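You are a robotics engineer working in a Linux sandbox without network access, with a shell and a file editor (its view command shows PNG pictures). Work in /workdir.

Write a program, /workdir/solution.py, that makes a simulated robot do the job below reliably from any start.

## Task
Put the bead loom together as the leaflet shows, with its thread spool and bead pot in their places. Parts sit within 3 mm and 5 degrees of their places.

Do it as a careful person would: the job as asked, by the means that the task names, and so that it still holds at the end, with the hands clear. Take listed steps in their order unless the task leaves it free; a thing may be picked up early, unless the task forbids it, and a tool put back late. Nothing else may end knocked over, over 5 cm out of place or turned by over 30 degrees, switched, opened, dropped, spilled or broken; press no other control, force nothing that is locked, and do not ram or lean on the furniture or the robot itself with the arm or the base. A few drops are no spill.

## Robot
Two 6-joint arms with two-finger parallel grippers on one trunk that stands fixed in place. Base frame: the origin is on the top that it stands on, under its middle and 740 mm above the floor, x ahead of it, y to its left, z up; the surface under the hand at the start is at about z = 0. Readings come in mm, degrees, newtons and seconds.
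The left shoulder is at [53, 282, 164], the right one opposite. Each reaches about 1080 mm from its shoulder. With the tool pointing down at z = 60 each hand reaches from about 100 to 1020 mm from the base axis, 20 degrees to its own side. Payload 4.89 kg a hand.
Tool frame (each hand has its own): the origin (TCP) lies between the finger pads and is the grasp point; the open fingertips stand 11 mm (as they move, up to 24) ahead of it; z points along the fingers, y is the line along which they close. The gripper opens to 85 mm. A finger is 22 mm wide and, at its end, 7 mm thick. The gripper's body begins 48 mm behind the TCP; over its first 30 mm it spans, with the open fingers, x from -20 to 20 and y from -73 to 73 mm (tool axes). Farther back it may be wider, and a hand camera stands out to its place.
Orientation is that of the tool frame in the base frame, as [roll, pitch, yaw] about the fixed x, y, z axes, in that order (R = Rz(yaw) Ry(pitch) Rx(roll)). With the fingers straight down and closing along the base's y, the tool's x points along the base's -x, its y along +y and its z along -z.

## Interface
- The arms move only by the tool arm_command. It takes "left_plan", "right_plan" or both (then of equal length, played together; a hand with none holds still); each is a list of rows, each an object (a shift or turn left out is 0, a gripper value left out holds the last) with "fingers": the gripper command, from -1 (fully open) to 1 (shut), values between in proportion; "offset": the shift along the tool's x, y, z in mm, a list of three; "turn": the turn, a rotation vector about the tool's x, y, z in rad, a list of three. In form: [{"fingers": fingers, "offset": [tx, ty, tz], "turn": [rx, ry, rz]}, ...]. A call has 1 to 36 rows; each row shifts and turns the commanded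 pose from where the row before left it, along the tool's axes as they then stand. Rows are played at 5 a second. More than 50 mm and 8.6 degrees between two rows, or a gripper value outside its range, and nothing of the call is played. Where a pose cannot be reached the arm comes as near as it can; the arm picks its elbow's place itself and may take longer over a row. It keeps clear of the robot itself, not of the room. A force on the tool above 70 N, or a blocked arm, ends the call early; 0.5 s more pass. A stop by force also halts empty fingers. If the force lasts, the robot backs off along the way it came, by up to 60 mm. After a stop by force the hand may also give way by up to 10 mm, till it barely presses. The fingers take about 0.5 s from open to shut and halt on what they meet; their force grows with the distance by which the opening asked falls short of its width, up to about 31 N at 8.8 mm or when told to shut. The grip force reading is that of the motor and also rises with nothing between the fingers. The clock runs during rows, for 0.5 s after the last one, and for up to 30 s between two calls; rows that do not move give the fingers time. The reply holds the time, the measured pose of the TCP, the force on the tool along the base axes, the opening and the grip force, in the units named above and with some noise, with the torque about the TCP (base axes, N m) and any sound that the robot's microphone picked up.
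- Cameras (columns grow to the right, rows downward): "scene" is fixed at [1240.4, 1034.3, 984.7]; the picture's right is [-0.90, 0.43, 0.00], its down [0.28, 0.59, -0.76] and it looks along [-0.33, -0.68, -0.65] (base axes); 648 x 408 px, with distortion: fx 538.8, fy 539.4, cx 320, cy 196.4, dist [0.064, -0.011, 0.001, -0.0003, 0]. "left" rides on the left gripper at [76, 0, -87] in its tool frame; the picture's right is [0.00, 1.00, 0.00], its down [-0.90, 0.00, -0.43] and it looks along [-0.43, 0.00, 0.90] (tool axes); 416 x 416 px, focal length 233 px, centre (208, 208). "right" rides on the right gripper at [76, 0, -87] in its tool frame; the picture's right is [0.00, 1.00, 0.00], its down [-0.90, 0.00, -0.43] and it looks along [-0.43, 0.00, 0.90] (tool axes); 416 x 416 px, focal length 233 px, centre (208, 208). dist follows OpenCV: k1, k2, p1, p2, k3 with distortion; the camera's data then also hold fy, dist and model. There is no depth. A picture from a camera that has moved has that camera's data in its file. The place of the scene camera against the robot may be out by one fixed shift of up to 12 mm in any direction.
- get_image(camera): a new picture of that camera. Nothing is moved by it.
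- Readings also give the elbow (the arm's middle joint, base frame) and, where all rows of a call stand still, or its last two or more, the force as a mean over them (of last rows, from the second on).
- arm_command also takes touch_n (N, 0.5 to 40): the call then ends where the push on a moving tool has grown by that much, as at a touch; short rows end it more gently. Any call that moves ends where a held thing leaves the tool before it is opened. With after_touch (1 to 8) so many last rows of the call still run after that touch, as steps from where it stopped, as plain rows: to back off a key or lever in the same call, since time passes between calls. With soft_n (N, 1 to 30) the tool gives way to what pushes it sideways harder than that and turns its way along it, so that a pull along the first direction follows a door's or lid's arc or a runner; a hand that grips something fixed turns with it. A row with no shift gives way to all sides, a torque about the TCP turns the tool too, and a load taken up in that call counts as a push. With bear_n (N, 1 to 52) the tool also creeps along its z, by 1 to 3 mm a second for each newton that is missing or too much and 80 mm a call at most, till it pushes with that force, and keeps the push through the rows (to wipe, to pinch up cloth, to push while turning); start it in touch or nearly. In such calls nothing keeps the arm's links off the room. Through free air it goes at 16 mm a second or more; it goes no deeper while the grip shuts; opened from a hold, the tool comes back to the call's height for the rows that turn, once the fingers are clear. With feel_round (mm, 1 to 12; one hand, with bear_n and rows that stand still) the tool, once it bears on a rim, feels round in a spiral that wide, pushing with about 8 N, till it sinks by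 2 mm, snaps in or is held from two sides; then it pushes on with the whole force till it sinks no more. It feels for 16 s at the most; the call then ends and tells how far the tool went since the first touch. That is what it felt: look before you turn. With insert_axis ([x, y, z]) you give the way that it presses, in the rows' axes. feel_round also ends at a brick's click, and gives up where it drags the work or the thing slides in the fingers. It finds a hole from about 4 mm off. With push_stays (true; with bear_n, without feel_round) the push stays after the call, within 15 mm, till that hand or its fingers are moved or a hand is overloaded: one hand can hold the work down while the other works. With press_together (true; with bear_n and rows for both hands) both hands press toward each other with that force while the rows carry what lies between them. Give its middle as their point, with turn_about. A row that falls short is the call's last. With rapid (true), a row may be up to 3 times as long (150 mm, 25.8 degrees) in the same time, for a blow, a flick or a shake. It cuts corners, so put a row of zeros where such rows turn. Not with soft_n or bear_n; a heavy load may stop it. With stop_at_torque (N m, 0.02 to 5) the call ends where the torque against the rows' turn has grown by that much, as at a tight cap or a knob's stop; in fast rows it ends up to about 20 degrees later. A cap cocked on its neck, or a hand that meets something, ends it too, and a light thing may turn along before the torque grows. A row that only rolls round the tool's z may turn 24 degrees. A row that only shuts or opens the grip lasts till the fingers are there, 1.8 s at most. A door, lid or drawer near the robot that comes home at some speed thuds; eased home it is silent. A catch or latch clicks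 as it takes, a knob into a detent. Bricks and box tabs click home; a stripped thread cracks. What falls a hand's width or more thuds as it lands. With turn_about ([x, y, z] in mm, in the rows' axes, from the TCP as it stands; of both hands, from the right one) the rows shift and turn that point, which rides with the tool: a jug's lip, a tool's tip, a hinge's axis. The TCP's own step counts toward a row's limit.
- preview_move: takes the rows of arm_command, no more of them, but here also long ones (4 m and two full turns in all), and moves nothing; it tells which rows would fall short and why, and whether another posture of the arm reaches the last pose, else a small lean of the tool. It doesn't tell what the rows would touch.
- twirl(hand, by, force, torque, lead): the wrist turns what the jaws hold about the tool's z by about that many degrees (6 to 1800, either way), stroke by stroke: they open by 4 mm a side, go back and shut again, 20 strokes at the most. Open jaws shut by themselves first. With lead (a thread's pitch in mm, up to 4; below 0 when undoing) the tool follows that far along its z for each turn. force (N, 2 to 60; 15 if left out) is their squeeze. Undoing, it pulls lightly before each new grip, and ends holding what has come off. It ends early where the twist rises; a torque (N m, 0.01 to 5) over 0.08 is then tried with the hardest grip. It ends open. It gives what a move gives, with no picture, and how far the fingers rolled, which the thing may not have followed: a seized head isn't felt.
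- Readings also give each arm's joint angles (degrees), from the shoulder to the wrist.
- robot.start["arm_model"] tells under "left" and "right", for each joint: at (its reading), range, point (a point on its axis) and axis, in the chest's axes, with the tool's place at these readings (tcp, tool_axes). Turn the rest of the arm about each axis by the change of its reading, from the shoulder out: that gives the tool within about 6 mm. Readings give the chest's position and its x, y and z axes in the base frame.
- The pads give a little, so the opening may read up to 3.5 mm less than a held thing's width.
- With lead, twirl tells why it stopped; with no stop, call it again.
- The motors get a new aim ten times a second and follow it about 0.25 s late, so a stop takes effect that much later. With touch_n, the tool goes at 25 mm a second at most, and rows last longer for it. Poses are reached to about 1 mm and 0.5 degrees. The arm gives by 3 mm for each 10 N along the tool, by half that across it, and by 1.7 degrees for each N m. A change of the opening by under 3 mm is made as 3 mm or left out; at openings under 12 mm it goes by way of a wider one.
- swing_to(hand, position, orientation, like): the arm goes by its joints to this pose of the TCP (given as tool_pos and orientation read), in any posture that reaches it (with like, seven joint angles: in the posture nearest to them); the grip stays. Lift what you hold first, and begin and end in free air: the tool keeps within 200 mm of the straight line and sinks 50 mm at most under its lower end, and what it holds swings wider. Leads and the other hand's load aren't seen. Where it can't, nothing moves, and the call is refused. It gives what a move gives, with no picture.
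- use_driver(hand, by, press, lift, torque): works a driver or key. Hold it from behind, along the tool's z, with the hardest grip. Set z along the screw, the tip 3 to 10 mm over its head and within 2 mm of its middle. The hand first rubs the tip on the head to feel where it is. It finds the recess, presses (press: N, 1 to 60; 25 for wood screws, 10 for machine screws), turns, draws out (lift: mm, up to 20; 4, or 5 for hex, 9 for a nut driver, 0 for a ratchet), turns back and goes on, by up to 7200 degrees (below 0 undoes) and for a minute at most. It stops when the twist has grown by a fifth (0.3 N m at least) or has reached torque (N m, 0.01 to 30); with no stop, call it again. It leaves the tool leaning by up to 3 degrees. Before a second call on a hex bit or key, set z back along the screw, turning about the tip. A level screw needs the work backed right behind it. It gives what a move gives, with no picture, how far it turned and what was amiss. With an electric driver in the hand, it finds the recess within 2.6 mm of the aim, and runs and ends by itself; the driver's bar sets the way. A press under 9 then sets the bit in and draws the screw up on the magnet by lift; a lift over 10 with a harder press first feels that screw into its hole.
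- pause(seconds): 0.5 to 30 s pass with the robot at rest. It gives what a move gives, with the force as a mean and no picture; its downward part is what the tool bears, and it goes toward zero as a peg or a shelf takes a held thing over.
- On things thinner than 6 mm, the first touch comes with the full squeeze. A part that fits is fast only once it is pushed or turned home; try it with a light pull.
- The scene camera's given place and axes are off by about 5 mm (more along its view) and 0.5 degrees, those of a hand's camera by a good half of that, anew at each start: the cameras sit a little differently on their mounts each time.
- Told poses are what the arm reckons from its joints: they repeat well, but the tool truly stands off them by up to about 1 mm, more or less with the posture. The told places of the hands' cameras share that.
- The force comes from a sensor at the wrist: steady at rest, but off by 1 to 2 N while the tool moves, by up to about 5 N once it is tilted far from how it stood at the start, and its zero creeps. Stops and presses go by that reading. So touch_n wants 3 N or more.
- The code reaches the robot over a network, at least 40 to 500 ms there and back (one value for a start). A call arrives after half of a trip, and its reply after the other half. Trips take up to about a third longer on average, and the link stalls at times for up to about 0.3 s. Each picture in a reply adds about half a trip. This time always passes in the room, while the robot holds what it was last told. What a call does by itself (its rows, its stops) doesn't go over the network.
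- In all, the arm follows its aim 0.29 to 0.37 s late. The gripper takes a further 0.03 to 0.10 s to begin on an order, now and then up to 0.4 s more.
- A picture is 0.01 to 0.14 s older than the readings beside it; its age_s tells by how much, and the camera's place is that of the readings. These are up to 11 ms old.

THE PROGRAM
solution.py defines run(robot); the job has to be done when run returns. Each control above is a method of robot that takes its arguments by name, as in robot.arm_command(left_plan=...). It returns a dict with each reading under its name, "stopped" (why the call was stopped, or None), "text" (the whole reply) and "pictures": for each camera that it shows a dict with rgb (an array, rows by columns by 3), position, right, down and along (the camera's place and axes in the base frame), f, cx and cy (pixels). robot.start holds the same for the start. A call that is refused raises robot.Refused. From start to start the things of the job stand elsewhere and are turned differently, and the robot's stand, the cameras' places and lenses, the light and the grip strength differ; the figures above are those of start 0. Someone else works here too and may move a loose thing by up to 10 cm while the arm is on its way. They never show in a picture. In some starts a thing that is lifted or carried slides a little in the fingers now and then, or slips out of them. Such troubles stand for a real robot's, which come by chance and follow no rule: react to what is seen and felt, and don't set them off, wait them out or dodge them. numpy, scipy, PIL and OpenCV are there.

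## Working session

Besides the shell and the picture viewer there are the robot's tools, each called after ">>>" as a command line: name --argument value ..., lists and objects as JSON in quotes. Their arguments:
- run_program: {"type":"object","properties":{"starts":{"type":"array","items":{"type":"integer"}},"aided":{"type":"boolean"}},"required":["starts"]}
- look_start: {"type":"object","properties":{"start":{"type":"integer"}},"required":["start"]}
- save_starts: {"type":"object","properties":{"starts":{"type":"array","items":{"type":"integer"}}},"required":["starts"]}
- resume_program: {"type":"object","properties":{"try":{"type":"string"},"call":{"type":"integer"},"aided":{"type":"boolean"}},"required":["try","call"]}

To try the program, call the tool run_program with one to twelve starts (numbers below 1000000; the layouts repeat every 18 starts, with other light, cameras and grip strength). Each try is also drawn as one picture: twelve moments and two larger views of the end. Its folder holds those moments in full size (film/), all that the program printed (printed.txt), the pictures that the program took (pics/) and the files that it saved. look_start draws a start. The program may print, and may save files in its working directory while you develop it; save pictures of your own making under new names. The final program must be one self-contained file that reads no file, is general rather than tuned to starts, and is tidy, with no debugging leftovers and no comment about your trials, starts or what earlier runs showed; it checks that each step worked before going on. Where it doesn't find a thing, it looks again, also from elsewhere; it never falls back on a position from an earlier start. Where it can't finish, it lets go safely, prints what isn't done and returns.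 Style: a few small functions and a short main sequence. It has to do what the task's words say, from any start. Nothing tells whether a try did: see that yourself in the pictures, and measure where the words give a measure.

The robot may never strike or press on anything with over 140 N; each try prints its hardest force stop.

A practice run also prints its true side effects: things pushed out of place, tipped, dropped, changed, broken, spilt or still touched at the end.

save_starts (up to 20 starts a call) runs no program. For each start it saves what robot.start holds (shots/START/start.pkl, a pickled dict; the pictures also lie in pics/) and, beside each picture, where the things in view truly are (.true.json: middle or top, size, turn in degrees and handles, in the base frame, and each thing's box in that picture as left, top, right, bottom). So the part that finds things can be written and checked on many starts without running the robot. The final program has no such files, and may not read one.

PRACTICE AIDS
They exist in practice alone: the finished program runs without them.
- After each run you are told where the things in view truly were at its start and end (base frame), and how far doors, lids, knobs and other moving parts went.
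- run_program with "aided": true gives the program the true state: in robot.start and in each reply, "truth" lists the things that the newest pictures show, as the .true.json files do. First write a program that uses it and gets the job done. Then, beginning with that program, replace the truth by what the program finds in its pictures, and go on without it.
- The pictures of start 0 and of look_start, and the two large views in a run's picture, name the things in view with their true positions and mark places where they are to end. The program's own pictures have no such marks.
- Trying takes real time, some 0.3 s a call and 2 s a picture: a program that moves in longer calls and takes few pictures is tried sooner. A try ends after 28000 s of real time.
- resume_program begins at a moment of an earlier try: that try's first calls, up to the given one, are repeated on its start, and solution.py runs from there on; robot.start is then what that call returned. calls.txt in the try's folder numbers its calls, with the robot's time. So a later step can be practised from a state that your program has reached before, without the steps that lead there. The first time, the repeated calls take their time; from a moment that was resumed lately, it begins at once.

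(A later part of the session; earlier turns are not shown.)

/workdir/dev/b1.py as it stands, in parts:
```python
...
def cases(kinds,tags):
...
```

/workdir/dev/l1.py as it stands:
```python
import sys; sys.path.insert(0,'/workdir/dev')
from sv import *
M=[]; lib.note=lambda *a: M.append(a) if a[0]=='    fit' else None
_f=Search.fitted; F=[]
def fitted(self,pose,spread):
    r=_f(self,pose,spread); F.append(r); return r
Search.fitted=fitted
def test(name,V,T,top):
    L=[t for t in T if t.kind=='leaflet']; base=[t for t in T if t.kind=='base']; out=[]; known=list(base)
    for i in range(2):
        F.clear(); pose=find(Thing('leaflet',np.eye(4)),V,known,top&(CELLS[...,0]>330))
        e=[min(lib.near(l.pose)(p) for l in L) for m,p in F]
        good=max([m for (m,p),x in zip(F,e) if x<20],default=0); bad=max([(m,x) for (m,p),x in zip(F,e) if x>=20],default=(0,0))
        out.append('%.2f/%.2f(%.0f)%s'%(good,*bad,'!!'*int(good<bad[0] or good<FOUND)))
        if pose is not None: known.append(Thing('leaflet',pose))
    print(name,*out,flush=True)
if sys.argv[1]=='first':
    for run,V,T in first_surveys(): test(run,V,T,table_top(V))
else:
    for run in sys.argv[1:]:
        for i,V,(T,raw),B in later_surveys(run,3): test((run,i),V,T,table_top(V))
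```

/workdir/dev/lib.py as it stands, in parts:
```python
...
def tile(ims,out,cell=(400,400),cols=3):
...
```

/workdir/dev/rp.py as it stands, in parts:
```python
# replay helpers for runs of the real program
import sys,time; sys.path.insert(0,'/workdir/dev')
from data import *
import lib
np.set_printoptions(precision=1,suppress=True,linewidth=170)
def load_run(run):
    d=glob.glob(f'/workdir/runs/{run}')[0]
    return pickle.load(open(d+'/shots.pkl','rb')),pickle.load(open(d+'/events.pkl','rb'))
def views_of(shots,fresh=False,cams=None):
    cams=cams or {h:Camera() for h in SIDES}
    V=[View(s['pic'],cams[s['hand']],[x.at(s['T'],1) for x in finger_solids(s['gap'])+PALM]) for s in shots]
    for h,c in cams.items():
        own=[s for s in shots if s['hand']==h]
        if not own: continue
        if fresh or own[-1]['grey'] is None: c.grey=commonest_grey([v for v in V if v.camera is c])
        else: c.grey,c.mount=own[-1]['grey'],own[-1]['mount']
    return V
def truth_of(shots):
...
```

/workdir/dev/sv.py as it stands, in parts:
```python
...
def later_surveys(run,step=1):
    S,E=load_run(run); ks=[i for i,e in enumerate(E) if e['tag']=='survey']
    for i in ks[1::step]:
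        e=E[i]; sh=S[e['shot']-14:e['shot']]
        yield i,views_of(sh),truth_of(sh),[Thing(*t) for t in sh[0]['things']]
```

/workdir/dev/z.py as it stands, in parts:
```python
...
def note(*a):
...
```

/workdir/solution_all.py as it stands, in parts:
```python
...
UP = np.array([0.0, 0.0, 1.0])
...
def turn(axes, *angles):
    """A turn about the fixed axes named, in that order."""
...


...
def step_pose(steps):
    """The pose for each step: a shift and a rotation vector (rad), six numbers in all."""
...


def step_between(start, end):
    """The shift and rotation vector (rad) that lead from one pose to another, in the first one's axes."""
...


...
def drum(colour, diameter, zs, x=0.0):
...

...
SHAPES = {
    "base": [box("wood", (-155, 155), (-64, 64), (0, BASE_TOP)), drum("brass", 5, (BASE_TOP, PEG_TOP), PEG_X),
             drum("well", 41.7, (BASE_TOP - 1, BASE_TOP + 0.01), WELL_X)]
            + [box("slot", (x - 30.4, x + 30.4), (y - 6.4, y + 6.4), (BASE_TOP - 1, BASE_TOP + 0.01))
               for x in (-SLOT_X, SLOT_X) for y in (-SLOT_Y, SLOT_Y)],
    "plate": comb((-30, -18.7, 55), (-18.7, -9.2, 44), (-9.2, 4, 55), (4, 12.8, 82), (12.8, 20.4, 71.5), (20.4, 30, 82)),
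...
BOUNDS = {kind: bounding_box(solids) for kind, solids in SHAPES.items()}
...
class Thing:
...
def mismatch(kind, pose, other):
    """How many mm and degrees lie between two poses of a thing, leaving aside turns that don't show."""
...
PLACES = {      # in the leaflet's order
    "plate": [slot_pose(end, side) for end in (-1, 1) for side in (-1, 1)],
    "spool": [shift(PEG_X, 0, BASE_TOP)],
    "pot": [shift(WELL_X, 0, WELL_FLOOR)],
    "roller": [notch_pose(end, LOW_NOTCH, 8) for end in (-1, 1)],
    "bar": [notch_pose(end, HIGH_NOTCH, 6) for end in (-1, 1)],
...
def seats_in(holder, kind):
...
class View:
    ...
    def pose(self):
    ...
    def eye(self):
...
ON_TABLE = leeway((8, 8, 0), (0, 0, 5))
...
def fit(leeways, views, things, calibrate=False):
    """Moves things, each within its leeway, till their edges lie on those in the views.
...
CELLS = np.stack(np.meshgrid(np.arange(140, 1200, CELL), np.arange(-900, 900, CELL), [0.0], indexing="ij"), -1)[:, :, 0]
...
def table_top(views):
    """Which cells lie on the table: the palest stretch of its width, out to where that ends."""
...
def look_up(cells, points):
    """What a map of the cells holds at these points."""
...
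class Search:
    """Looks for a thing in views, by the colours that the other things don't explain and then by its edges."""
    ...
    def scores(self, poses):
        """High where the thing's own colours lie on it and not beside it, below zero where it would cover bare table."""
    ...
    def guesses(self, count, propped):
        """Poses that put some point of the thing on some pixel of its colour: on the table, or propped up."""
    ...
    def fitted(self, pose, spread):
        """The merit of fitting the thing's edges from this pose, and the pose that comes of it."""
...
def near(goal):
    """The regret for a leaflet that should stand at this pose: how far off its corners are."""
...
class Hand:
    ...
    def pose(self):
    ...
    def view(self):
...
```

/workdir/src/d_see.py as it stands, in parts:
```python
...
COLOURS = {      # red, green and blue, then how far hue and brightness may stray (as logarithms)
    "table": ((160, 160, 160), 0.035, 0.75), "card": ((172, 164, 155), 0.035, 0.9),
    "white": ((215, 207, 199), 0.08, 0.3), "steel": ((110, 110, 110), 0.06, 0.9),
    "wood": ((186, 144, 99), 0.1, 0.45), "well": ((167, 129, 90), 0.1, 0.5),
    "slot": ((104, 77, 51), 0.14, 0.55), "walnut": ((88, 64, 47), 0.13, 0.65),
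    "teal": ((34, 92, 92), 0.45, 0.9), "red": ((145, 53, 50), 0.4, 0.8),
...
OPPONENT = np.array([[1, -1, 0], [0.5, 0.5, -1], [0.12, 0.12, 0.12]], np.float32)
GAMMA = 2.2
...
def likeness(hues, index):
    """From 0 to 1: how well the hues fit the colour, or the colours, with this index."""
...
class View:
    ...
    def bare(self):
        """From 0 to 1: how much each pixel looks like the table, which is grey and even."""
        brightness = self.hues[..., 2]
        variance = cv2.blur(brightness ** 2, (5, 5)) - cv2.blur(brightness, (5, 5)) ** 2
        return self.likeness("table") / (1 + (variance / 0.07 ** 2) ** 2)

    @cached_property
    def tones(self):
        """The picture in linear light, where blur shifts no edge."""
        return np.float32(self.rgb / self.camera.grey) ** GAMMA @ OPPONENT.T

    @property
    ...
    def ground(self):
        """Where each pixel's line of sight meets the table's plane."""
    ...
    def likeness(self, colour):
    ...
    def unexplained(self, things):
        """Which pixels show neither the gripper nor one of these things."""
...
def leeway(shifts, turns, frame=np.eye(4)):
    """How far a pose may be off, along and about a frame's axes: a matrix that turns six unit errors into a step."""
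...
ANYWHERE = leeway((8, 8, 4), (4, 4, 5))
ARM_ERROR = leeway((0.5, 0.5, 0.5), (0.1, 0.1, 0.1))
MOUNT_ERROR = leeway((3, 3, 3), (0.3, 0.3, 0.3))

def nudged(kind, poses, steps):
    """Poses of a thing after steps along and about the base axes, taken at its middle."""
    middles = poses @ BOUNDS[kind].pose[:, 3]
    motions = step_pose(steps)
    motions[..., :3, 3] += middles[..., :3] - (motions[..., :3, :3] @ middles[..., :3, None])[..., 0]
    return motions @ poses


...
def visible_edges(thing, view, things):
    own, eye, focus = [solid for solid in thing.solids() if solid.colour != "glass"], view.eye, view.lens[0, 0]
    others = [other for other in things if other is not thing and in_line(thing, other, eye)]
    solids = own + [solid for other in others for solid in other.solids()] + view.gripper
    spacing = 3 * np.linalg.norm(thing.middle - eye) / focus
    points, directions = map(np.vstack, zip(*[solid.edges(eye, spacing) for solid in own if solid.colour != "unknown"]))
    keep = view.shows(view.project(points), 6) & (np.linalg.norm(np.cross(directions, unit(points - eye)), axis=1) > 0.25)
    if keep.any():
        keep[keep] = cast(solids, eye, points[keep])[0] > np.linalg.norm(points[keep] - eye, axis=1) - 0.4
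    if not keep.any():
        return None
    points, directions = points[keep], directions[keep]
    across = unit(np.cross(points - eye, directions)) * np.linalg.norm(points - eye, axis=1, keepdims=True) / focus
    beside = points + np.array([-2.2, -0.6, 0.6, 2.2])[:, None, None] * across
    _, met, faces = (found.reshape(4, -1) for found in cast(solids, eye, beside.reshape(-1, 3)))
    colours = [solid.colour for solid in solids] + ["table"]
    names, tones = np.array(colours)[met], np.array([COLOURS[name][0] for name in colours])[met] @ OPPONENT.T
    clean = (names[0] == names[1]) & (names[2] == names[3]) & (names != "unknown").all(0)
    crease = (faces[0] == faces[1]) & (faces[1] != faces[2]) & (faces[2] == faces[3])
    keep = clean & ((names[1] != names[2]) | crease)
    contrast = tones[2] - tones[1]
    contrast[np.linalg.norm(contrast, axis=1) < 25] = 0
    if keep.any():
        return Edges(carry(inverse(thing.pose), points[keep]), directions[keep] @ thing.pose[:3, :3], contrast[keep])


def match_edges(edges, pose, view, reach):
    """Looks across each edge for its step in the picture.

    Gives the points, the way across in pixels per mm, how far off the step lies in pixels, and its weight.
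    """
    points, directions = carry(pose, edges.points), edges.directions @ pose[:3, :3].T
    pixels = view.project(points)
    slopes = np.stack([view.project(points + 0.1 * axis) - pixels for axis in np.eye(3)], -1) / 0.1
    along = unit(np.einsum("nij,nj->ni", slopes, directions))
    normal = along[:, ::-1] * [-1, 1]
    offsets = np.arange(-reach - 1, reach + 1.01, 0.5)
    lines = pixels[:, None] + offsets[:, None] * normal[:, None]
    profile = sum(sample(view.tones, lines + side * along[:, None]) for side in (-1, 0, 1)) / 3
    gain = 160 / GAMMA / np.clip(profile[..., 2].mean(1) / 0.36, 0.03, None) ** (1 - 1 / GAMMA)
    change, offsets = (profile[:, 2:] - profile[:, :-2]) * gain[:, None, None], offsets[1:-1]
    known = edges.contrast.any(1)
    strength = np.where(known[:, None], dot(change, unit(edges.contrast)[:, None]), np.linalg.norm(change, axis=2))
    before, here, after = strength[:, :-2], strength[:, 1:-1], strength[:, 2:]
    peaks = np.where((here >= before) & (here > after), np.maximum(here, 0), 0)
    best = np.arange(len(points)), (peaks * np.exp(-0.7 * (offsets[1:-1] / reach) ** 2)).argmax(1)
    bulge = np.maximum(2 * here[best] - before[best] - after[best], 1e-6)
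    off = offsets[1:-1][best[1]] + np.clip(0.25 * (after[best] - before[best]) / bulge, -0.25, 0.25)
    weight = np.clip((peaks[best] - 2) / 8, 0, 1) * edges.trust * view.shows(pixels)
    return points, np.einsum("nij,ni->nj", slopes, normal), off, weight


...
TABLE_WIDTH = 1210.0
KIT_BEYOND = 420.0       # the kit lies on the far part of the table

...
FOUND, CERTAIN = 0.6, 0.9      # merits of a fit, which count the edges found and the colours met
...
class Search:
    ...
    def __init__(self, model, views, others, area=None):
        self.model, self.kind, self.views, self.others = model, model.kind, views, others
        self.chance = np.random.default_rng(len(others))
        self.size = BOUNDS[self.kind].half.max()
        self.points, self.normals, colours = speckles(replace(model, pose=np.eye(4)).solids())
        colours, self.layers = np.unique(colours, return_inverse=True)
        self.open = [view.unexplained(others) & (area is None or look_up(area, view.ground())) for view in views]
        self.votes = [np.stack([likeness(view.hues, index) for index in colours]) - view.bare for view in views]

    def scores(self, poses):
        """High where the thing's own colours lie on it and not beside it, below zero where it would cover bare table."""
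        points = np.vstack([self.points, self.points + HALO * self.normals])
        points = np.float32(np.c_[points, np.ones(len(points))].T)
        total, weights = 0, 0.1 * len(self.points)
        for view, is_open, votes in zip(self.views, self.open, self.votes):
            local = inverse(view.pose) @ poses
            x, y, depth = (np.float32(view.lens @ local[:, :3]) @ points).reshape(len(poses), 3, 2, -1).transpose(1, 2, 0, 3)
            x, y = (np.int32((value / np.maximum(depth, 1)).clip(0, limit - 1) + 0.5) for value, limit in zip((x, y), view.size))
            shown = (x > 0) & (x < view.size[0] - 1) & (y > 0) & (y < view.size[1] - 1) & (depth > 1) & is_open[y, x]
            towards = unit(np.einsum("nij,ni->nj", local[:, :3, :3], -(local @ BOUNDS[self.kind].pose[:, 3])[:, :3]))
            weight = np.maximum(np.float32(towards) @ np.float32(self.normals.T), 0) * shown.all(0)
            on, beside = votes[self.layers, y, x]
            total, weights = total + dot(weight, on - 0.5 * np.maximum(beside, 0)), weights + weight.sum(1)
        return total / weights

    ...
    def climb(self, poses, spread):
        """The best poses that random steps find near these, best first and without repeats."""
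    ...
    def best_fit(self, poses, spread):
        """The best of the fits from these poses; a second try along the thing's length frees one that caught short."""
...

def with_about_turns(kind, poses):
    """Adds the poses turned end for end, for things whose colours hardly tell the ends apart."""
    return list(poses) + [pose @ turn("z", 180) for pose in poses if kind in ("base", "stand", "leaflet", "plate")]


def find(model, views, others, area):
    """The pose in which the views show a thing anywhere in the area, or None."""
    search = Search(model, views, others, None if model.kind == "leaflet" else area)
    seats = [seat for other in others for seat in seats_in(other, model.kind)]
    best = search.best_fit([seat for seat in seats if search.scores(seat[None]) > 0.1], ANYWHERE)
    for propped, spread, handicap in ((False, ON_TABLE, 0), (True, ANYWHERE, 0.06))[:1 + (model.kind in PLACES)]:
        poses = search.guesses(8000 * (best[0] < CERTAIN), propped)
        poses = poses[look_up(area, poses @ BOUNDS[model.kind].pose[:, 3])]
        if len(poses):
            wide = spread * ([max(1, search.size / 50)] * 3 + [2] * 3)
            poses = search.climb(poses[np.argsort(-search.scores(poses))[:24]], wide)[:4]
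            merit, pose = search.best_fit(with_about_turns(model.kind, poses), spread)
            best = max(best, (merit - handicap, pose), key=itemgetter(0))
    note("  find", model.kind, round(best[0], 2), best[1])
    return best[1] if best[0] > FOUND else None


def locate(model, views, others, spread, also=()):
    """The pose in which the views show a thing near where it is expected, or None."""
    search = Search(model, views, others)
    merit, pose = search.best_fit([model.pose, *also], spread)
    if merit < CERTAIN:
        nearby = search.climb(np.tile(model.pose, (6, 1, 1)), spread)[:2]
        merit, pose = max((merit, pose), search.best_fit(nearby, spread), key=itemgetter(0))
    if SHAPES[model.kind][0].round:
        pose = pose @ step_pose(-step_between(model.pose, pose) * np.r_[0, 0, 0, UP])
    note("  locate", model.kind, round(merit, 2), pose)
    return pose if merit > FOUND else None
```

View /workdir/v/a.png

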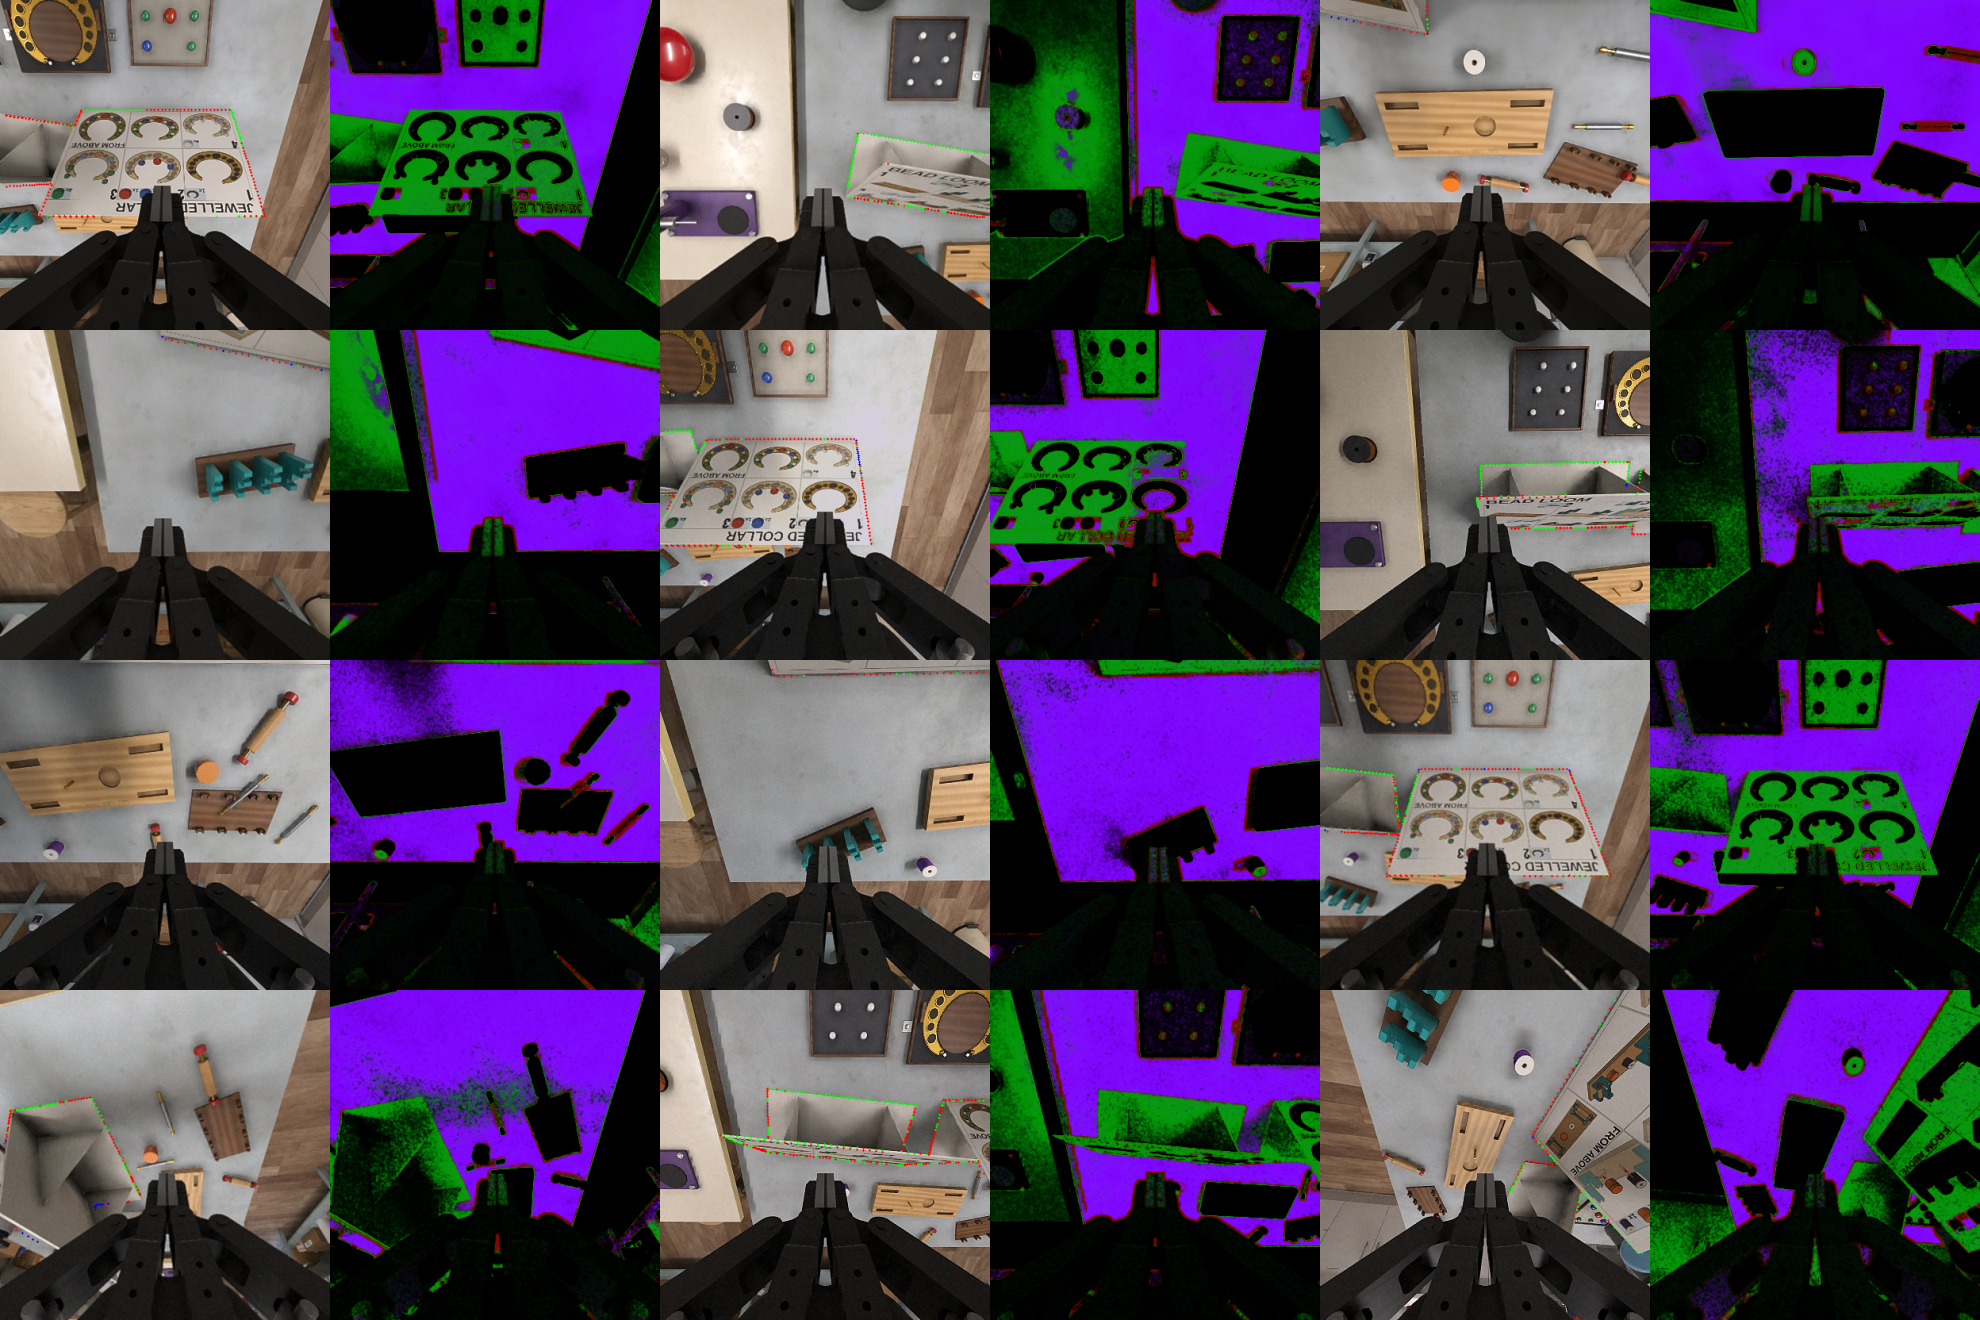

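```bash
cd /workdir; python3 - <<'E'
p='src/d_see.py'; s=open(p).read()
s=s.replace('''        return self.likeness("table") / (1 + (variance / 0.07 ** 2) ** 2)
''','''        return self.likeness("table") / (1 + (variance / 0.07 ** 2) ** 2) * (self.rgb.max(2) < 248)
''')
s=s.replace('''        self.size = BOUNDS[self.kind].half.max()
''','''        self.size = BOUNDS[self.kind].half.max()
        self.scale = max(1, self.size / 50)
''')
s=s.replace('''for index in colours]) - view.bare for view in views]''','''for index in colours]) - self.scale * view.bare for view in views]''')
s=s.replace("[max(1, search.size / 50)] * 3","[search.scale] * 3")
open(p,'w').write(s)
E
export OMP_NUM_THREADS=1; time (python3 dev/l1.py first > /tmp/o1 & python3 dev/l1.py 013_start66 013_start67 > /tmp/o2; wait); cat /tmp/o1 /tmp/o2
```

```text
012_start41 0.82/0.57(466) 0.70/0.49(463)
012_start42 0.68/0.45(47) 0.73/0.55(54)
012_start58 0.84/0.62(38) 0.59/0.45(466)!!
012_start61 0.88/0.66(463) 0.82/0.64(97)
012_start62 0.81/0.53(464) 0.66/0.49(465)
012_start63 0.87/0.65(465) 0.86/0.67(465)
012_start64 0.83/0.55(466) 0.81/0.61(465)
012_start65 0.77/0.57(461) 0.81/0.66(99)
013_start66 0.82/0.54(464) 0.74/0.54(464)
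013_start67 0.74/0.50(30) 0.72/0.53(449)
('013_start66', 38) 1.01/0.59(465) 0.79/0.62(45)
('013_start66', 62) 0.81/0.58(28) 0.00/0.35(97)!!
('013_start66', 65) 0.68/0.59(364) 0.77/0.64(448)
('013_start66', 68) 0.89/0.59(448) 0.84/0.63(448)
('013_start66', 71) 0.75/0.56(27) 0.86/0.64(449)
('013_start66', 80) 0.77/0.55(358) 0.85/0.58(34)
('013_start66', 83) 0.82/0.56(33) 0.79/0.58(44)
('013_start66', 86) 0.75/0.59(28) 0.67/0.58(362)
('013_start67', 1) 0.79/0.51(57) 0.77/0.59(57)
('013_start67', 25) 0.76/0.49(449) 0.73/0.52(57)
('013_start67', 50) 0.00/0.42(97)!! 0.00/0.46(23)!!
('013_start67', 69) 0.86/0.49(47) 0.78/0.55(38)
('013_start67', 72) 0.84/0.63(31) 0.65/0.54(465)
('013_start67', 75) 0.88/0.59(31) 0.56/0.42(50)!!
('013_start67', 83) 0.84/0.66(31) 0.00/0.34(522)!!
('013_start67', 86) 0.00/0.49(84)!! 0.00/0.59(29)!!
('013_start67', 90) 0.78/0.55(465) 0.00/0.48(26)!!
('013_start67', 97) 0.00/0.49(32)!! 0.71/0.71(31)
('013_start67', 100) 0.72/0.65(31) 0.00/0.53(46)!!
('013_start67', 104) 0.59/0.49(30)!! 0.81/0.63(28)
real	2m13.355s
user	3m23.675s
sys	0m6.576s
```

```bash
cd /workdir; python3 - <<'E'
p='src/d_see.py'; s=open(p).read()
s=s.replace('''        """The picture in linear light, where blur shifts no edge."""
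        return np.float32(self.rgb / self.camera.grey) ** GAMMA @ OPPONENT.T
''','''        """The picture in linear light, where blur shifts no edge; a fourth layer sets card off from the table."""
        return np.dstack([np.float32(self.rgb / self.camera.grey) ** GAMMA @ OPPONENT.T, 0.3 * np.float32(self.likeness("card"))])
''')
s=s.replace('''    names, tones = np.array(colours)[met], np.array([COLOURS[name][0] for name in colours])[met] @ OPPONENT.T
''','''    names = np.array(colours)[met]
    tones = np.array([np.r_[OPPONENT @ COLOURS[name][0], 60 * (name == "card")] for name in colours])[met]
''')
s=s.replace("np.linalg.norm(change, axis=2))","np.linalg.norm(change[..., :3], axis=2))")
open(p,'w').write(s)
E
export OMP_NUM_THREADS=1; time (python3 dev/l1.py first > /tmp/o1 & python3 dev/l1.py 013_start66 013_start67 > /tmp/o2; wait); cat /tmp/o1 /tmp/o2
```

```text
012_start41 0.95/0.60(463) 0.82/0.60(464)
012_start42 0.94/0.64(464) 0.95/0.61(43)
012_start58 0.85/0.63(466) 0.74/0.61(464)
012_start61 0.88/0.62(464) 0.89/0.65(463)
012_start62 1.01/0.59(464) 0.85/0.61(464)
012_start63 0.94/0.68(464) 0.91/0.67(464)
012_start64 0.97/0.60(464) 0.98/0.60(465)
012_start65 0.73/0.49(460) 0.80/0.61(34)
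013_start66 0.99/0.59(465) 0.88/0.60(465)
013_start67 0.89/0.62(29) 0.82/0.58(450)
('013_start66', 38) 0.96/0.56(464) 0.00/0.46(489)!!
('013_start66', 62) 0.92/0.58(448) 0.00/0.41(85)!!
('013_start66', 65) 0.80/0.62(22) 0.00/0.74(355)!!
('013_start66', 68) 0.92/0.60(449) 0.94/0.65(449)
('013_start66', 71) 0.89/0.60(449) 0.92/0.68(349)
('013_start66', 80) 0.93/0.57(354) 0.90/0.64(353)
('013_start66', 83) 0.92/0.56(60) 0.93/0.72(449)
('013_start66', 86) 0.90/0.63(30) 0.93/0.68(449)
('013_start67', 1) 0.93/0.67(57) 0.95/0.62(450)
('013_start67', 25) 0.93/0.56(449) 0.89/0.59(449)
('013_start67', 50) 0.00/0.29(98)!! 0.00/0.34(43)!!
('013_start67', 69) 0.78/0.52(32) 0.78/0.53(42)
('013_start67', 72) 0.80/0.48(32) 0.79/0.48(43)
('013_start67', 75) 0.86/0.55(24) 0.82/0.60(133)
('013_start67', 83) 0.75/0.50(33) 0.00/0.56(103)!!
('013_start67', 86) 0.00/0.35(52)!! 0.79/0.43(29)
('013_start67', 90) 0.84/0.44(465) 0.00/0.26(60)!!
('013_start67', 97) 0.00/0.37(33)!! 0.76/0.70(23)
('013_start67', 100) 0.74/0.60(37) 0.82/0.54(25)
('013_start67', 104) 0.80/0.54(25) 0.51/0.47(43)!!
real	2m22.834s
user	3m35.647s
sys	0m5.989s
```

```bash
cd /workdir; export OMP_NUM_THREADS=1; cat > /tmp/t.py <<'E'
import sys; sys.path.insert(0,'dev')
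from sv import *
lib.note=lambda *a:None
for run,ks in(('013_start66',(38,62,65)),('013_start67',(50,83,86,90,97,104))):
    for i,V,(T,raw),B in later_surveys(run):
        if i not in ks: continue
        L=[(t,r) for t,r in zip(T,raw) if t.kind=='leaflet']
        print(run,i,[(r['centre'],r['yaw'],r['tilt']) for t,r in L],[round(v.eye[2]) for v in V], np.abs(V[0].camera.mount[:3,3]).max().round(1))
        for t,r in L[:2]:
            se=Search(Thing('leaflet',np.eye(4)),V,[x for x in T if x.kind=='base'])
            g=se.guesses(8000,False); g=g[look_up(table_top(V)&(CELLS[...,0]>330),g@BOUNDS['leaflet'].pose[:,3])]; sc=se.scores(g); d=lib.near(t.pose)(g); o=np.argsort(-sc)
            print('   true score %.2f fit %.2f'%(se.scores(t.pose[None])[0],se.fitted(t.pose,ON_TABLE)[0]),len(g),'best',sc[o[[0,23]]].round(2).tolist(),'d',np.sort(d[o[:24]])[:4].round(),'closest',d.min().round(),sc[d.argmin()].round(2))
E
python3 /tmp/t.py
```

```text
013_start66 38 [([409.0, -408.0, 133.0], -1.0, 0), ([419.0, 511.0, 139.0], 15.0, 2)] [143, 542, 539, 369, 369, 371, 369, 370, 539, 535, 366, 368, 368, 368] 6.6
   true score 0.22 fit 0.96 3927 best [0.18, 0.15] d [ 31.  80. 171. 301.] closest 31.0 0.15
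   true score 0.16 fit 0.63 3952 best [0.23, 0.16] d [ 55.  83. 974. 996.] closest 20.0 0.14
013_start66 62 [([426.0, 526.0, 139.0], 12.0, 2), ([561.0, 205.0, 133.0], -89.0, 0), ([547.0, -231.0, 133.0], 84.0, 0)] [391, 391, 543, 538, 370, 369, 371, 370, 540, 535, 367, 369, 367, 367] 6.6
   true score -2.72 fit -1.16 6043 best [0.16, -0.07] d [892. 895. 919. 930.] closest 38.0 -2.67
   true score -0.26 fit 0.56 6108 best [0.15, -0.07] d [380. 692. 724. 741.] closest 31.0 -0.26
013_start66 65 [([561.0, 205.0, 133.0], -89.0, 0), ([547.0, -231.0, 133.0], 84.0, 0)] [543, 539, 371, 369, 370, 369, 369, 539, 536, 367, 367, 368, 368, 368] 6.6
   true score 0.17 fit 0.87 6218 best [0.17, 0.07] d [31. 36. 56. 63.] closest 31.0 0.13
   true score 0.21 fit 0.90 6197 best [0.21, 0.06] d [ 63. 169. 196. 206.] closest 46.0 -0.27
013_start67 50 [([520.0, -214.0, 133.0], 90.0, 0), ([403.0, 482.0, 133.0], 9.0, 0), ([621.0, -481.0, 133.0], 162.0, 0)] [387, 397, 531, 529, 360, 362, 362, 361, 541, 537, 369, 369, 368, 368] 4.9
   true score -2.61 fit -1.20 3981 best [0.18, 0.07] d [488. 885. 886. 912.] closest 47.0 -2.65
   true score 0.11 fit 0.82 3997 best [0.18, 0.06] d [16. 16. 60. 79.] closest 16.0 0.06
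013_start67 83 [([621.0, -481.0, 133.0], 162.0, 0), ([403.0, 482.0, 133.0], 9.0, 0)] [382, 530, 529, 362, 361, 361, 361, 539, 538, 367, 368, 368, 368, 368] 4.9
   true score 0.21 fit 0.85 4032 best [0.21, 0.12] d [ 61.  84.  99. 103.] closest 49.0 0.11
   true score 0.13 fit 0.83 4071 best [0.21, 0.12] d [  10.   45.  476. 1326.] closest 10.0 0.12
013_start67 86 [([621.0, -481.0, 133.0], 162.0, 0), ([403.0, 482.0, 133.0], 9.0, 0)] [368, 382, 533, 529, 361, 361, 361, 361, 541, 538, 369, 368, 369, 368] 5.8
   true score 0.20 fit 0.86 3660 best [0.2, 0.13] d [121. 175. 185. 189.] closest 13.0 -0.01
   true score 0.18 fit 0.90 3638 best [0.21, 0.12] d [41. 52. 73. 78.] closest 19.0 0.07
013_start67 90 [([403.0, 482.0, 133.0], 9.0, 0), ([621.0, -481.0, 133.0], 162.0, 0)] [533, 529, 361, 361, 363, 361, 360, 541, 538, 368, 368, 368, 368, 367] 4.9
   true score 0.13 fit 0.83 3781 best [0.21, 0.1] d [ 122. 1333. 1356. 1363.] closest 23.0 -0.08
   true score 0.17 fit 0.84 3774 best [0.18, 0.09] d [39. 40. 49. 53.] closest 26.0 0.01
013_start67 97 [([621.0, -481.0, 133.0], 162.0, 0), ([403.0, 482.0, 133.0], 9.0, 0)] [368, 382, 533, 528, 361, 361, 361, 362, 541, 538, 368, 368, 368, 368] 5.8
   true score 0.22 fit 0.87 3886 best [0.21, 0.13] d [ 53.  80.  87. 112.] closest 51.0 -0.45
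   true score 0.14 fit 0.83 3818 best [0.21, 0.1] d [  48.   87. 1345. 1349.] closest 23.0 -0.02
013_start67 104 [([621.0, -481.0, 133.0], 162.0, 0), ([403.0, 482.0, 133.0], 9.0, 0)] [382, 532, 529, 361, 361, 361, 362, 361, 542, 538, 368, 368, 368, 368] 4.9
   true score 0.19 fit 0.82 4354 best [0.19, 0.11] d [27. 37. 46. 87.] closest 27.0 0.17
   true score 0.07 fit 0.76 4369 best [0.22, 0.11] d [1332. 1333. 1346. 1348.] closest 28.0 -0.03
```

```bash
cd /workdir; python3 - <<'E'
p='src/d_see.py'; s=open(p).read()
s=s.replace('''Search(model, views, others, None if model.kind == "leaflet" else area)''','''Search(model, views, others, area)''')
s=s.replace("KIT_BEYOND = 420.0","KIT_BEYOND = 380.0")
open(p,'w').write(s)
p='dev/sv.py'; s=open(p).read()
s=s.replace("sh=S[e['shot']-14:e['shot']]","sh=[s for s in S[max(e['shot']-14,E[i-1]['shot']):e['shot']] if s['gap']<2 and s['T'][2,3]>290]")
open(p,'w').write(s)
E
sed -i 's/CELLS\[...,0\]>330/CELLS[...,0]>380/' dev/l1.py
export OMP_NUM_THREADS=1; time (python3 dev/l1.py first > /tmp/o1 & python3 dev/l1.py 013_start66 013_start67 > /tmp/o2; wait); cat /tmp/o1 /tmp/o2
```

```text
012_start41 0.96/0.60(464) 0.82/0.60(464)
012_start42 0.94/0.64(464) 0.95/0.61(43)
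012_start58 0.85/0.63(466) 0.73/0.61(464)
012_start61 0.87/0.62(464) 0.90/0.65(464)
012_start62 1.01/0.59(464) 0.85/0.61(464)
012_start63 0.94/0.68(464) 0.91/0.67(464)
012_start64 0.97/0.60(464) 0.98/0.60(465)
012_start65 0.73/0.49(460) 0.80/0.61(34)
013_start66 0.99/0.57(464) 0.88/0.60(465)
013_start67 0.89/0.62(29) 0.82/0.58(450)
('013_start66', 38) 0.00/0.44(489)!! 0.00/0.37(51)!!
('013_start66', 62) 0.92/0.64(449) 0.94/0.71(449)
('013_start66', 65) 0.80/0.62(23) 0.00/0.75(358)!!
('013_start66', 68) 0.92/0.53(322) 0.94/0.65(333)
('013_start66', 71) 0.89/0.60(27) 0.92/0.68(358)
('013_start66', 80) 0.92/0.58(50) 0.92/0.66(354)
('013_start66', 83) 0.92/0.61(54) 0.94/0.71(449)
('013_start66', 86) 0.91/0.63(449) 1.01/0.57(104)
('013_start67', 1) 0.93/0.61(452) 0.95/0.62(450)
('013_start67', 25) 0.93/0.62(54) 0.89/0.58(450)
('013_start67', 50) 0.00/0.22(105)!! 0.82/0.56(51)
('013_start67', 69) 0.00/0.20(230)!! 0.00/0.32(439)!!
('013_start67', 72) 0.00/0.27(162)!! 0.00/0.28(159)!!
('013_start67', 75) 0.86/0.56(24) 0.48/0.56(44)!!
('013_start67', 83) 0.00/0.25(169)!! 0.00/0.46(465)!!
('013_start67', 86) 0.00/0.43(55)!! 0.88/0.69(52)
('013_start67', 90) 0.85/0.44(24) 0.82/0.64(55)
('013_start67', 97) 0.75/0.57(43) 0.66/0.42(37)
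('013_start67', 100) 0.00/0.39(50)!! 0.00/0.46(42)!!
('013_start67', 104) 0.00/0.28(269)!! 0.80/0.53(25)
real	2m24.515s
user	3m38.912s
sys	0m8.481s
```

```bash
cd /workdir; python3 - <<'E'
p='src/d_see.py'; s=open(p).read()
s=s.replace('''search.guesses(8000 * (best[0] < CERTAIN), propped)''','''search.guesses(8000 * search.scale * (best[0] < CERTAIN), propped)''')
s=s.replace('''poses[np.argsort(-search.scores(poses))[:24]], wide)[:4]''','''poses[np.argsort(-search.scores(poses))[:int(24 * search.scale)]], wide)[:5]''')
s=s.replace("KIT_BEYOND = 380.0","KIT_BEYOND = 400.0")
open(p,'w').write(s)
E
sed -i 's/top&(CELLS\[...,0\]>380)/top/' dev/l1.py
export OMP_NUM_THREADS=1; time (python3 dev/l1.py first > /tmp/o1 & /usr/bin/time -f %MKB python3 dev/l1.py 013_start66 013_start67 > /tmp/o2; wait); cat /tmp/o1 /tmp/o2
```

```text
012_start41 0.95/0.67(731) 0.82/0.64(731)
012_start42 0.94/0.64(464) 0.95/0.62(44)
012_start58 0.85/0.63(466) 0.73/0.61(464)
012_start61 0.88/0.62(464) 0.89/0.65(464)
012_start62 1.01/0.59(464) 0.85/0.72(731)
012_start63 0.94/0.68(464) 0.91/0.67(464)
012_start64 0.97/0.60(464) 0.98/0.60(465)
012_start65 0.00/0.82(719)!! 0.73/0.50(460)
013_start66 0.99/0.57(464) 0.88/0.60(465)
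013_start67 0.89/0.62(29) 0.82/0.58(450)bash: /usr/bin/time: No such file or directory

real	3m48.358s
user	3m23.566s
sys	0m24.684s
```

```bash
cd /workdir; python3 - <<'E'
p='src/d_see.py'; s=open(p).read()
a=s.index('def find(model'); b=s.index('def locate(')
s=s[:a]+'''def find(model, views, others, top):
    """The pose in which the views show a thing anywhere on the kit's part of the table, or None."""
    kind, area = model.kind, top & (CELLS[..., 0] > KIT_BEYOND)
    search = Search(model, views, others, top if kind == "leaflet" else area)
    seats = [seat for other in others for seat in seats_in(other, kind)]
    merit, pose = search.best_fit([seat for seat in seats if search.scores(seat[None]) > 0.1], in_seat(kind))
    for propped in (False, True) if kind in PLACES else (False,):
        if merit < CERTAIN:
            other_merit, other = search.best_guess(area, propped)
            if other_merit > merit + 0.06 and (merit < FOUND or max(mismatch(kind, pose, other)) > 4):
                merit, pose = other_merit, other
    note("  find", model.kind, round(merit, 2), pose)
    return pose if merit > FOUND else None


def locate(model, views, others, spread, also=()):
    """The pose in which the views show a thing near where it is expected, or None."""
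    search = Search(model, views, others)
    merit, pose = search.fitted(model.pose, spread)
    if merit < CERTAIN:
        nearby = search.climb(np.tile(model.pose, (6, 1, 1)), spread)[:2]
        merit, pose = max((merit + 0.04, pose), search.best_fit([model.pose, *also, *nearby], spread), key=itemgetter(0))
    if SHAPES[model.kind][0].round:
        pose = pose @ step_pose(-step_between(model.pose, pose) * np.r_[0, 0, 0, UP])
    note("  locate", model.kind, round(merit, 2), pose)
    return pose if merit > FOUND else None
'''
a=s.index('\n\ndef with_about_turns'); b=s.index('\n\ndef find(model')
s=s[:a]+'''
    def best_guess(self, area, propped):
        """The best fit that random guesses in the area lead to. Things whose ends look alike are tried both ways round."""
        batches = [self.guesses(8000, propped) for _ in range(round(self.scale))]
        batches = [poses[look_up(area, poses @ BOUNDS[self.kind].pose[:, 3])] for poses in batches]
        seeds = [pose for poses in batches if len(poses) for pose in poses[np.argsort(-self.scores(poses))[:24]]]
        spread = ANYWHERE if propped else ON_TABLE
        poses = self.climb(np.array(seeds), spread * np.repeat([self.scale, 2], 3))[:5] if seeds else []
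        poses += [pose @ turn("z", 180) for pose in poses if self.kind in ("base", "stand", "leaflet", "plate")]
        return self.best_fit(poses, spread)
'''+s[b:]
s=s.replace("KIT_BEYOND = 400.0","KIT_BEYOND = 380.0")
s=s.replace('''ARM_ERROR = leeway''','''UPRIGHT = leeway((4, 4, 2), (0, 0, 4))
ARM_ERROR = leeway''')
s=s.replace('''def nudged(kind''','''def in_seat(kind):
    """The leeway of a part that seems to be in a seat; only a rod's slant shows well enough to be fitted."""
    return ANYWHERE if kind in ("roller", "bar") else UPRIGHT


def nudged(kind''')
open(p,'w').write(s)
E
export OMP_NUM_THREADS=1; time (python3 dev/l1.py first > /tmp/o1 & python3 dev/l1.py 013_start66 013_start67 > /tmp/o2; wait); cat /tmp/o1 /tmp/o2
```

```text
012_start41 0.95/0.59(465) 0.83/0.60(465)
012_start42 0.94/0.63(464) 0.95/0.61(44)
012_start58 0.85/0.63(466) 0.74/0.61(464)
012_start61 0.87/0.62(464) 0.89/0.65(464)
012_start62 1.01/0.59(464) 0.85/0.61(465)
012_start63 0.94/0.68(464) 0.91/0.67(464)
012_start64 0.97/0.60(464) 0.98/0.60(465)
012_start65 0.74/0.50(460) 0.80/0.61(35)
013_start66 1.00/0.59(465) 0.89/0.60(465)
013_start67 0.89/0.62(29) 0.82/0.58(450)
('013_start66', 38) 0.97/0.48(463) 0.63/0.52(467)
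('013_start66', 62) 0.92/0.63(449) 0.95/0.70(449)
('013_start66', 65) 0.81/0.63(23) 0.93/0.74(341)
('013_start66', 68) 0.92/0.60(449) 0.93/0.65(449)
('013_start66', 71) 0.89/0.62(450) 0.92/0.68(349)
('013_start66', 80) 0.92/0.57(353) 0.91/0.66(353)
('013_start66', 83) 0.92/0.59(59) 0.95/0.70(449)
('013_start66', 86) 0.90/0.61(449) 1.01/0.57(447)
('013_start67', 1) 0.93/0.67(56) 0.95/0.62(450)
('013_start67', 25) 0.93/0.56(449) 0.89/0.59(449)
('013_start67', 50) 0.00/0.32(41)!! 0.00/0.33(41)!!
('013_start67', 69) 0.00/0.23(235)!! 0.00/0.20(216)!!
('013_start67', 72) 0.56/0.52(31)!! 0.00/0.26(181)!!
('013_start67', 75) 0.86/0.56(25) 0.00/0.59(133)!!
('013_start67', 83) 0.00/0.24(250)!! 0.00/0.24(297)!!
('013_start67', 86) 0.63/0.64(47)!! 0.77/0.40(31)
('013_start67', 90) 0.00/0.24(184)!! 0.00/0.24(182)!!
('013_start67', 97) 0.76/0.56(41) 0.00/0.39(32)!!
('013_start67', 100) 0.00/0.34(67)!! 0.82/0.51(26)
('013_start67', 104) 0.00/0.25(168)!! 0.00/0.24(190)!!
real	6m23.931s
user	9m29.712s
sys	0m20.908s
```

```bash
cd /workdir; export OMP_NUM_THREADS=1; cat > /tmp/t.py <<'E'
import sys; sys.path.insert(0,'dev')
from sv import *
lib.note=lambda *a:None
_c=Search.climb
def climb(self,p,s):
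    r=_c(self,p,s); print('   seeds d',np.sort(np.min([lib.near(t.pose)(p) for t,_ in L],0))[:5].round(),[(x[:2,3].round().tolist(),round(float(self.scores(x[None])[0]),2)) for x in r[:8]]); return r
Search.climb=climb
for run,ks in(('013_start67',(69,90)),):
    for i,V,(T,raw),B in later_surveys(run):
        if i not in ks: continue
        L=[(t,r) for t,r in zip(T,raw) if t.kind=='leaflet']; top=table_top(V)
        se=Search(Thing('leaflet',np.eye(4)),V,[x for x in T if x.kind=='base'],top)
        print(i,len(V),CELLS[top].min(0),CELLS[top].max(0),[(r['centre'],round(float(se.scores(t.pose[None])[0]),2)) for t,r in L])
        se.best_guess(top&(CELLS[...,0]>380),False)
E
python3 /tmp/t.py
```

```text
69 13 [ 140. -590.    0.] [1060.  610.    0.] [([403.0, 482.0, 133.0], 0.08), ([621.0, -481.0, 133.0], 0.16)]
   seeds d [15. 21. 21. 21. 40.] [([681.0, -581.0], 0.23), ([641.0, -558.0], 0.23), ([726.0, -601.0], 0.22), ([736.0, -645.0], 0.22), ([644.0, -606.0], 0.22), ([675.0, -616.0], 0.21), ([674.0, -641.0], 0.2), ([582.0, -592.0], 0.2)]
90 14 [ 140. -585.    0.] [1060.  615.    0.] [([403.0, 482.0, 133.0], 0.13), ([621.0, -481.0, 133.0], 0.2)]
   seeds d [20. 29. 30. 33. 44.] [([683.0, -567.0], 0.26), ([718.0, -607.0], 0.26), ([653.0, -601.0], 0.25), ([609.0, -551.0], 0.25), ([678.0, -636.0], 0.25), ([747.0, -644.0], 0.24), ([610.0, -679.0], 0.24), ([674.0, -610.0], 0.23)]
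```

```bash
cd /workdir; python3 - <<'E'
p='src/d_see.py'; s=open(p).read()
a=s.index('        self.open = [view.unexplained'); b=s.index('    def scores(self')
s=s[:a]+'''        self.open, self.votes = [view.unexplained(others) for view in views], []
        for view in views:
            hits = np.stack([likeness(view.hues, index) for index in colours])
            self.votes.append(hits * (area is None or look_up(area, view.ground())) - self.scale * view.bare)

'''+s[b:]
open(p,'w').write(s)
E
export OMP_NUM_THREADS=1; sed -i 's/later_surveys(run,3)/later_surveys(run,5)/' dev/l1.py;  time (python3 dev/l1.py first > /tmp/o1 & python3 dev/l1.py 013_start67 013_start66 > /tmp/o2; wait); cat /tmp/o1 /tmp/o2
```

```text
012_start41 0.95/0.59(465) 0.83/0.60(465)
012_start42 0.94/0.63(464) 0.95/0.61(44)
012_start58 0.85/0.63(466) 0.74/0.61(464)
012_start61 0.87/0.62(464) 0.89/0.65(464)
012_start62 1.01/0.59(464) 0.85/0.61(465)
012_start63 0.94/0.68(464) 0.91/0.67(464)
012_start64 0.97/0.60(464) 0.98/0.60(465)
012_start65 0.74/0.50(460) 0.80/0.61(35)
013_start66 0.99/0.59(465) 0.88/0.60(465)
013_start67 0.89/0.61(29) 0.82/0.58(450)
('013_start67', 1) 0.92/0.66(56) 0.95/0.62(450)
('013_start67', 36) 0.88/0.62(458) 0.89/0.65(35)
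('013_start67', 70) 0.87/0.43(465) 0.66/0.49(43)
('013_start67', 75) 0.84/0.52(24) 0.79/0.53(41)
('013_start67', 85) 0.81/0.51(28) 0.79/0.46(40)
('013_start67', 91) 0.82/0.45(23) 0.75/0.38(465)
('013_start67', 100) 0.80/0.48(26) 0.00/0.40(48)!!
('013_start66', 38) 0.95/0.55(464) 0.00/0.46(529)!!
('013_start66', 64) 0.91/0.58(59) 0.94/0.64(449)
('013_start66', 69) 0.92/0.61(448) 0.93/0.68(350)
('013_start66', 80) 0.92/0.59(49) 0.92/0.65(354)
('013_start66', 85) 0.91/0.62(52) 0.97/0.63(450)
real	3m49.555s
user	7m2.710s
sys	0m14.096s
```

```bash
cd /workdir; export OMP_NUM_THREADS=1; cat > /tmp/t.py <<'E'
import sys; sys.path.insert(0,'dev')
from b1 import *
CS=list(cases(['pot'],['pre','after']))
for dia,th in ((40,4),(40,5),(40,6),(40,7),(40,8),(39.5,6),(40.5,6),(41,6)):
    SHAPES['pot'][:]=[drum("orange",dia,(35-th,35)),drum("glass",38,(0,35-th))]; r=[]
    for n,s,v,t,O in CS:
        m=Thing('pot',t.pose); sh=fit({m:UPRIGHT},[v],O)[m]; d=m.middle-t.middle; r.append((sh,np.hypot(*d[:2]),d[2]+.5))
    print(dia,th,np.round(np.mean(r,0),2).tolist(),np.round(np.std(r,0),2).tolist())
E
python3 /tmp/t.py
```

```text
40 4 [0.85, 2.08, -1.35] [0.07, 1.39, 1.63]
40 5 [0.78, 2.01, -1.16] [0.1, 1.25, 1.68]
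40 6 [0.77, 2.21, -0.85] [0.1, 1.41, 2.0]
40 7 [0.79, 2.21, -0.36] [0.09, 1.24, 2.17]
40 8 [0.81, 2.15, -0.13] [0.1, 1.25, 2.05]
39.5 6 [0.77, 2.11, 0.05] [0.09, 1.48, 1.93]
40.5 6 [0.77, 2.28, -1.64] [0.1, 1.3, 2.05]
41 6 [0.79, 2.3, -2.39] [0.09, 1.24, 2.1]
```

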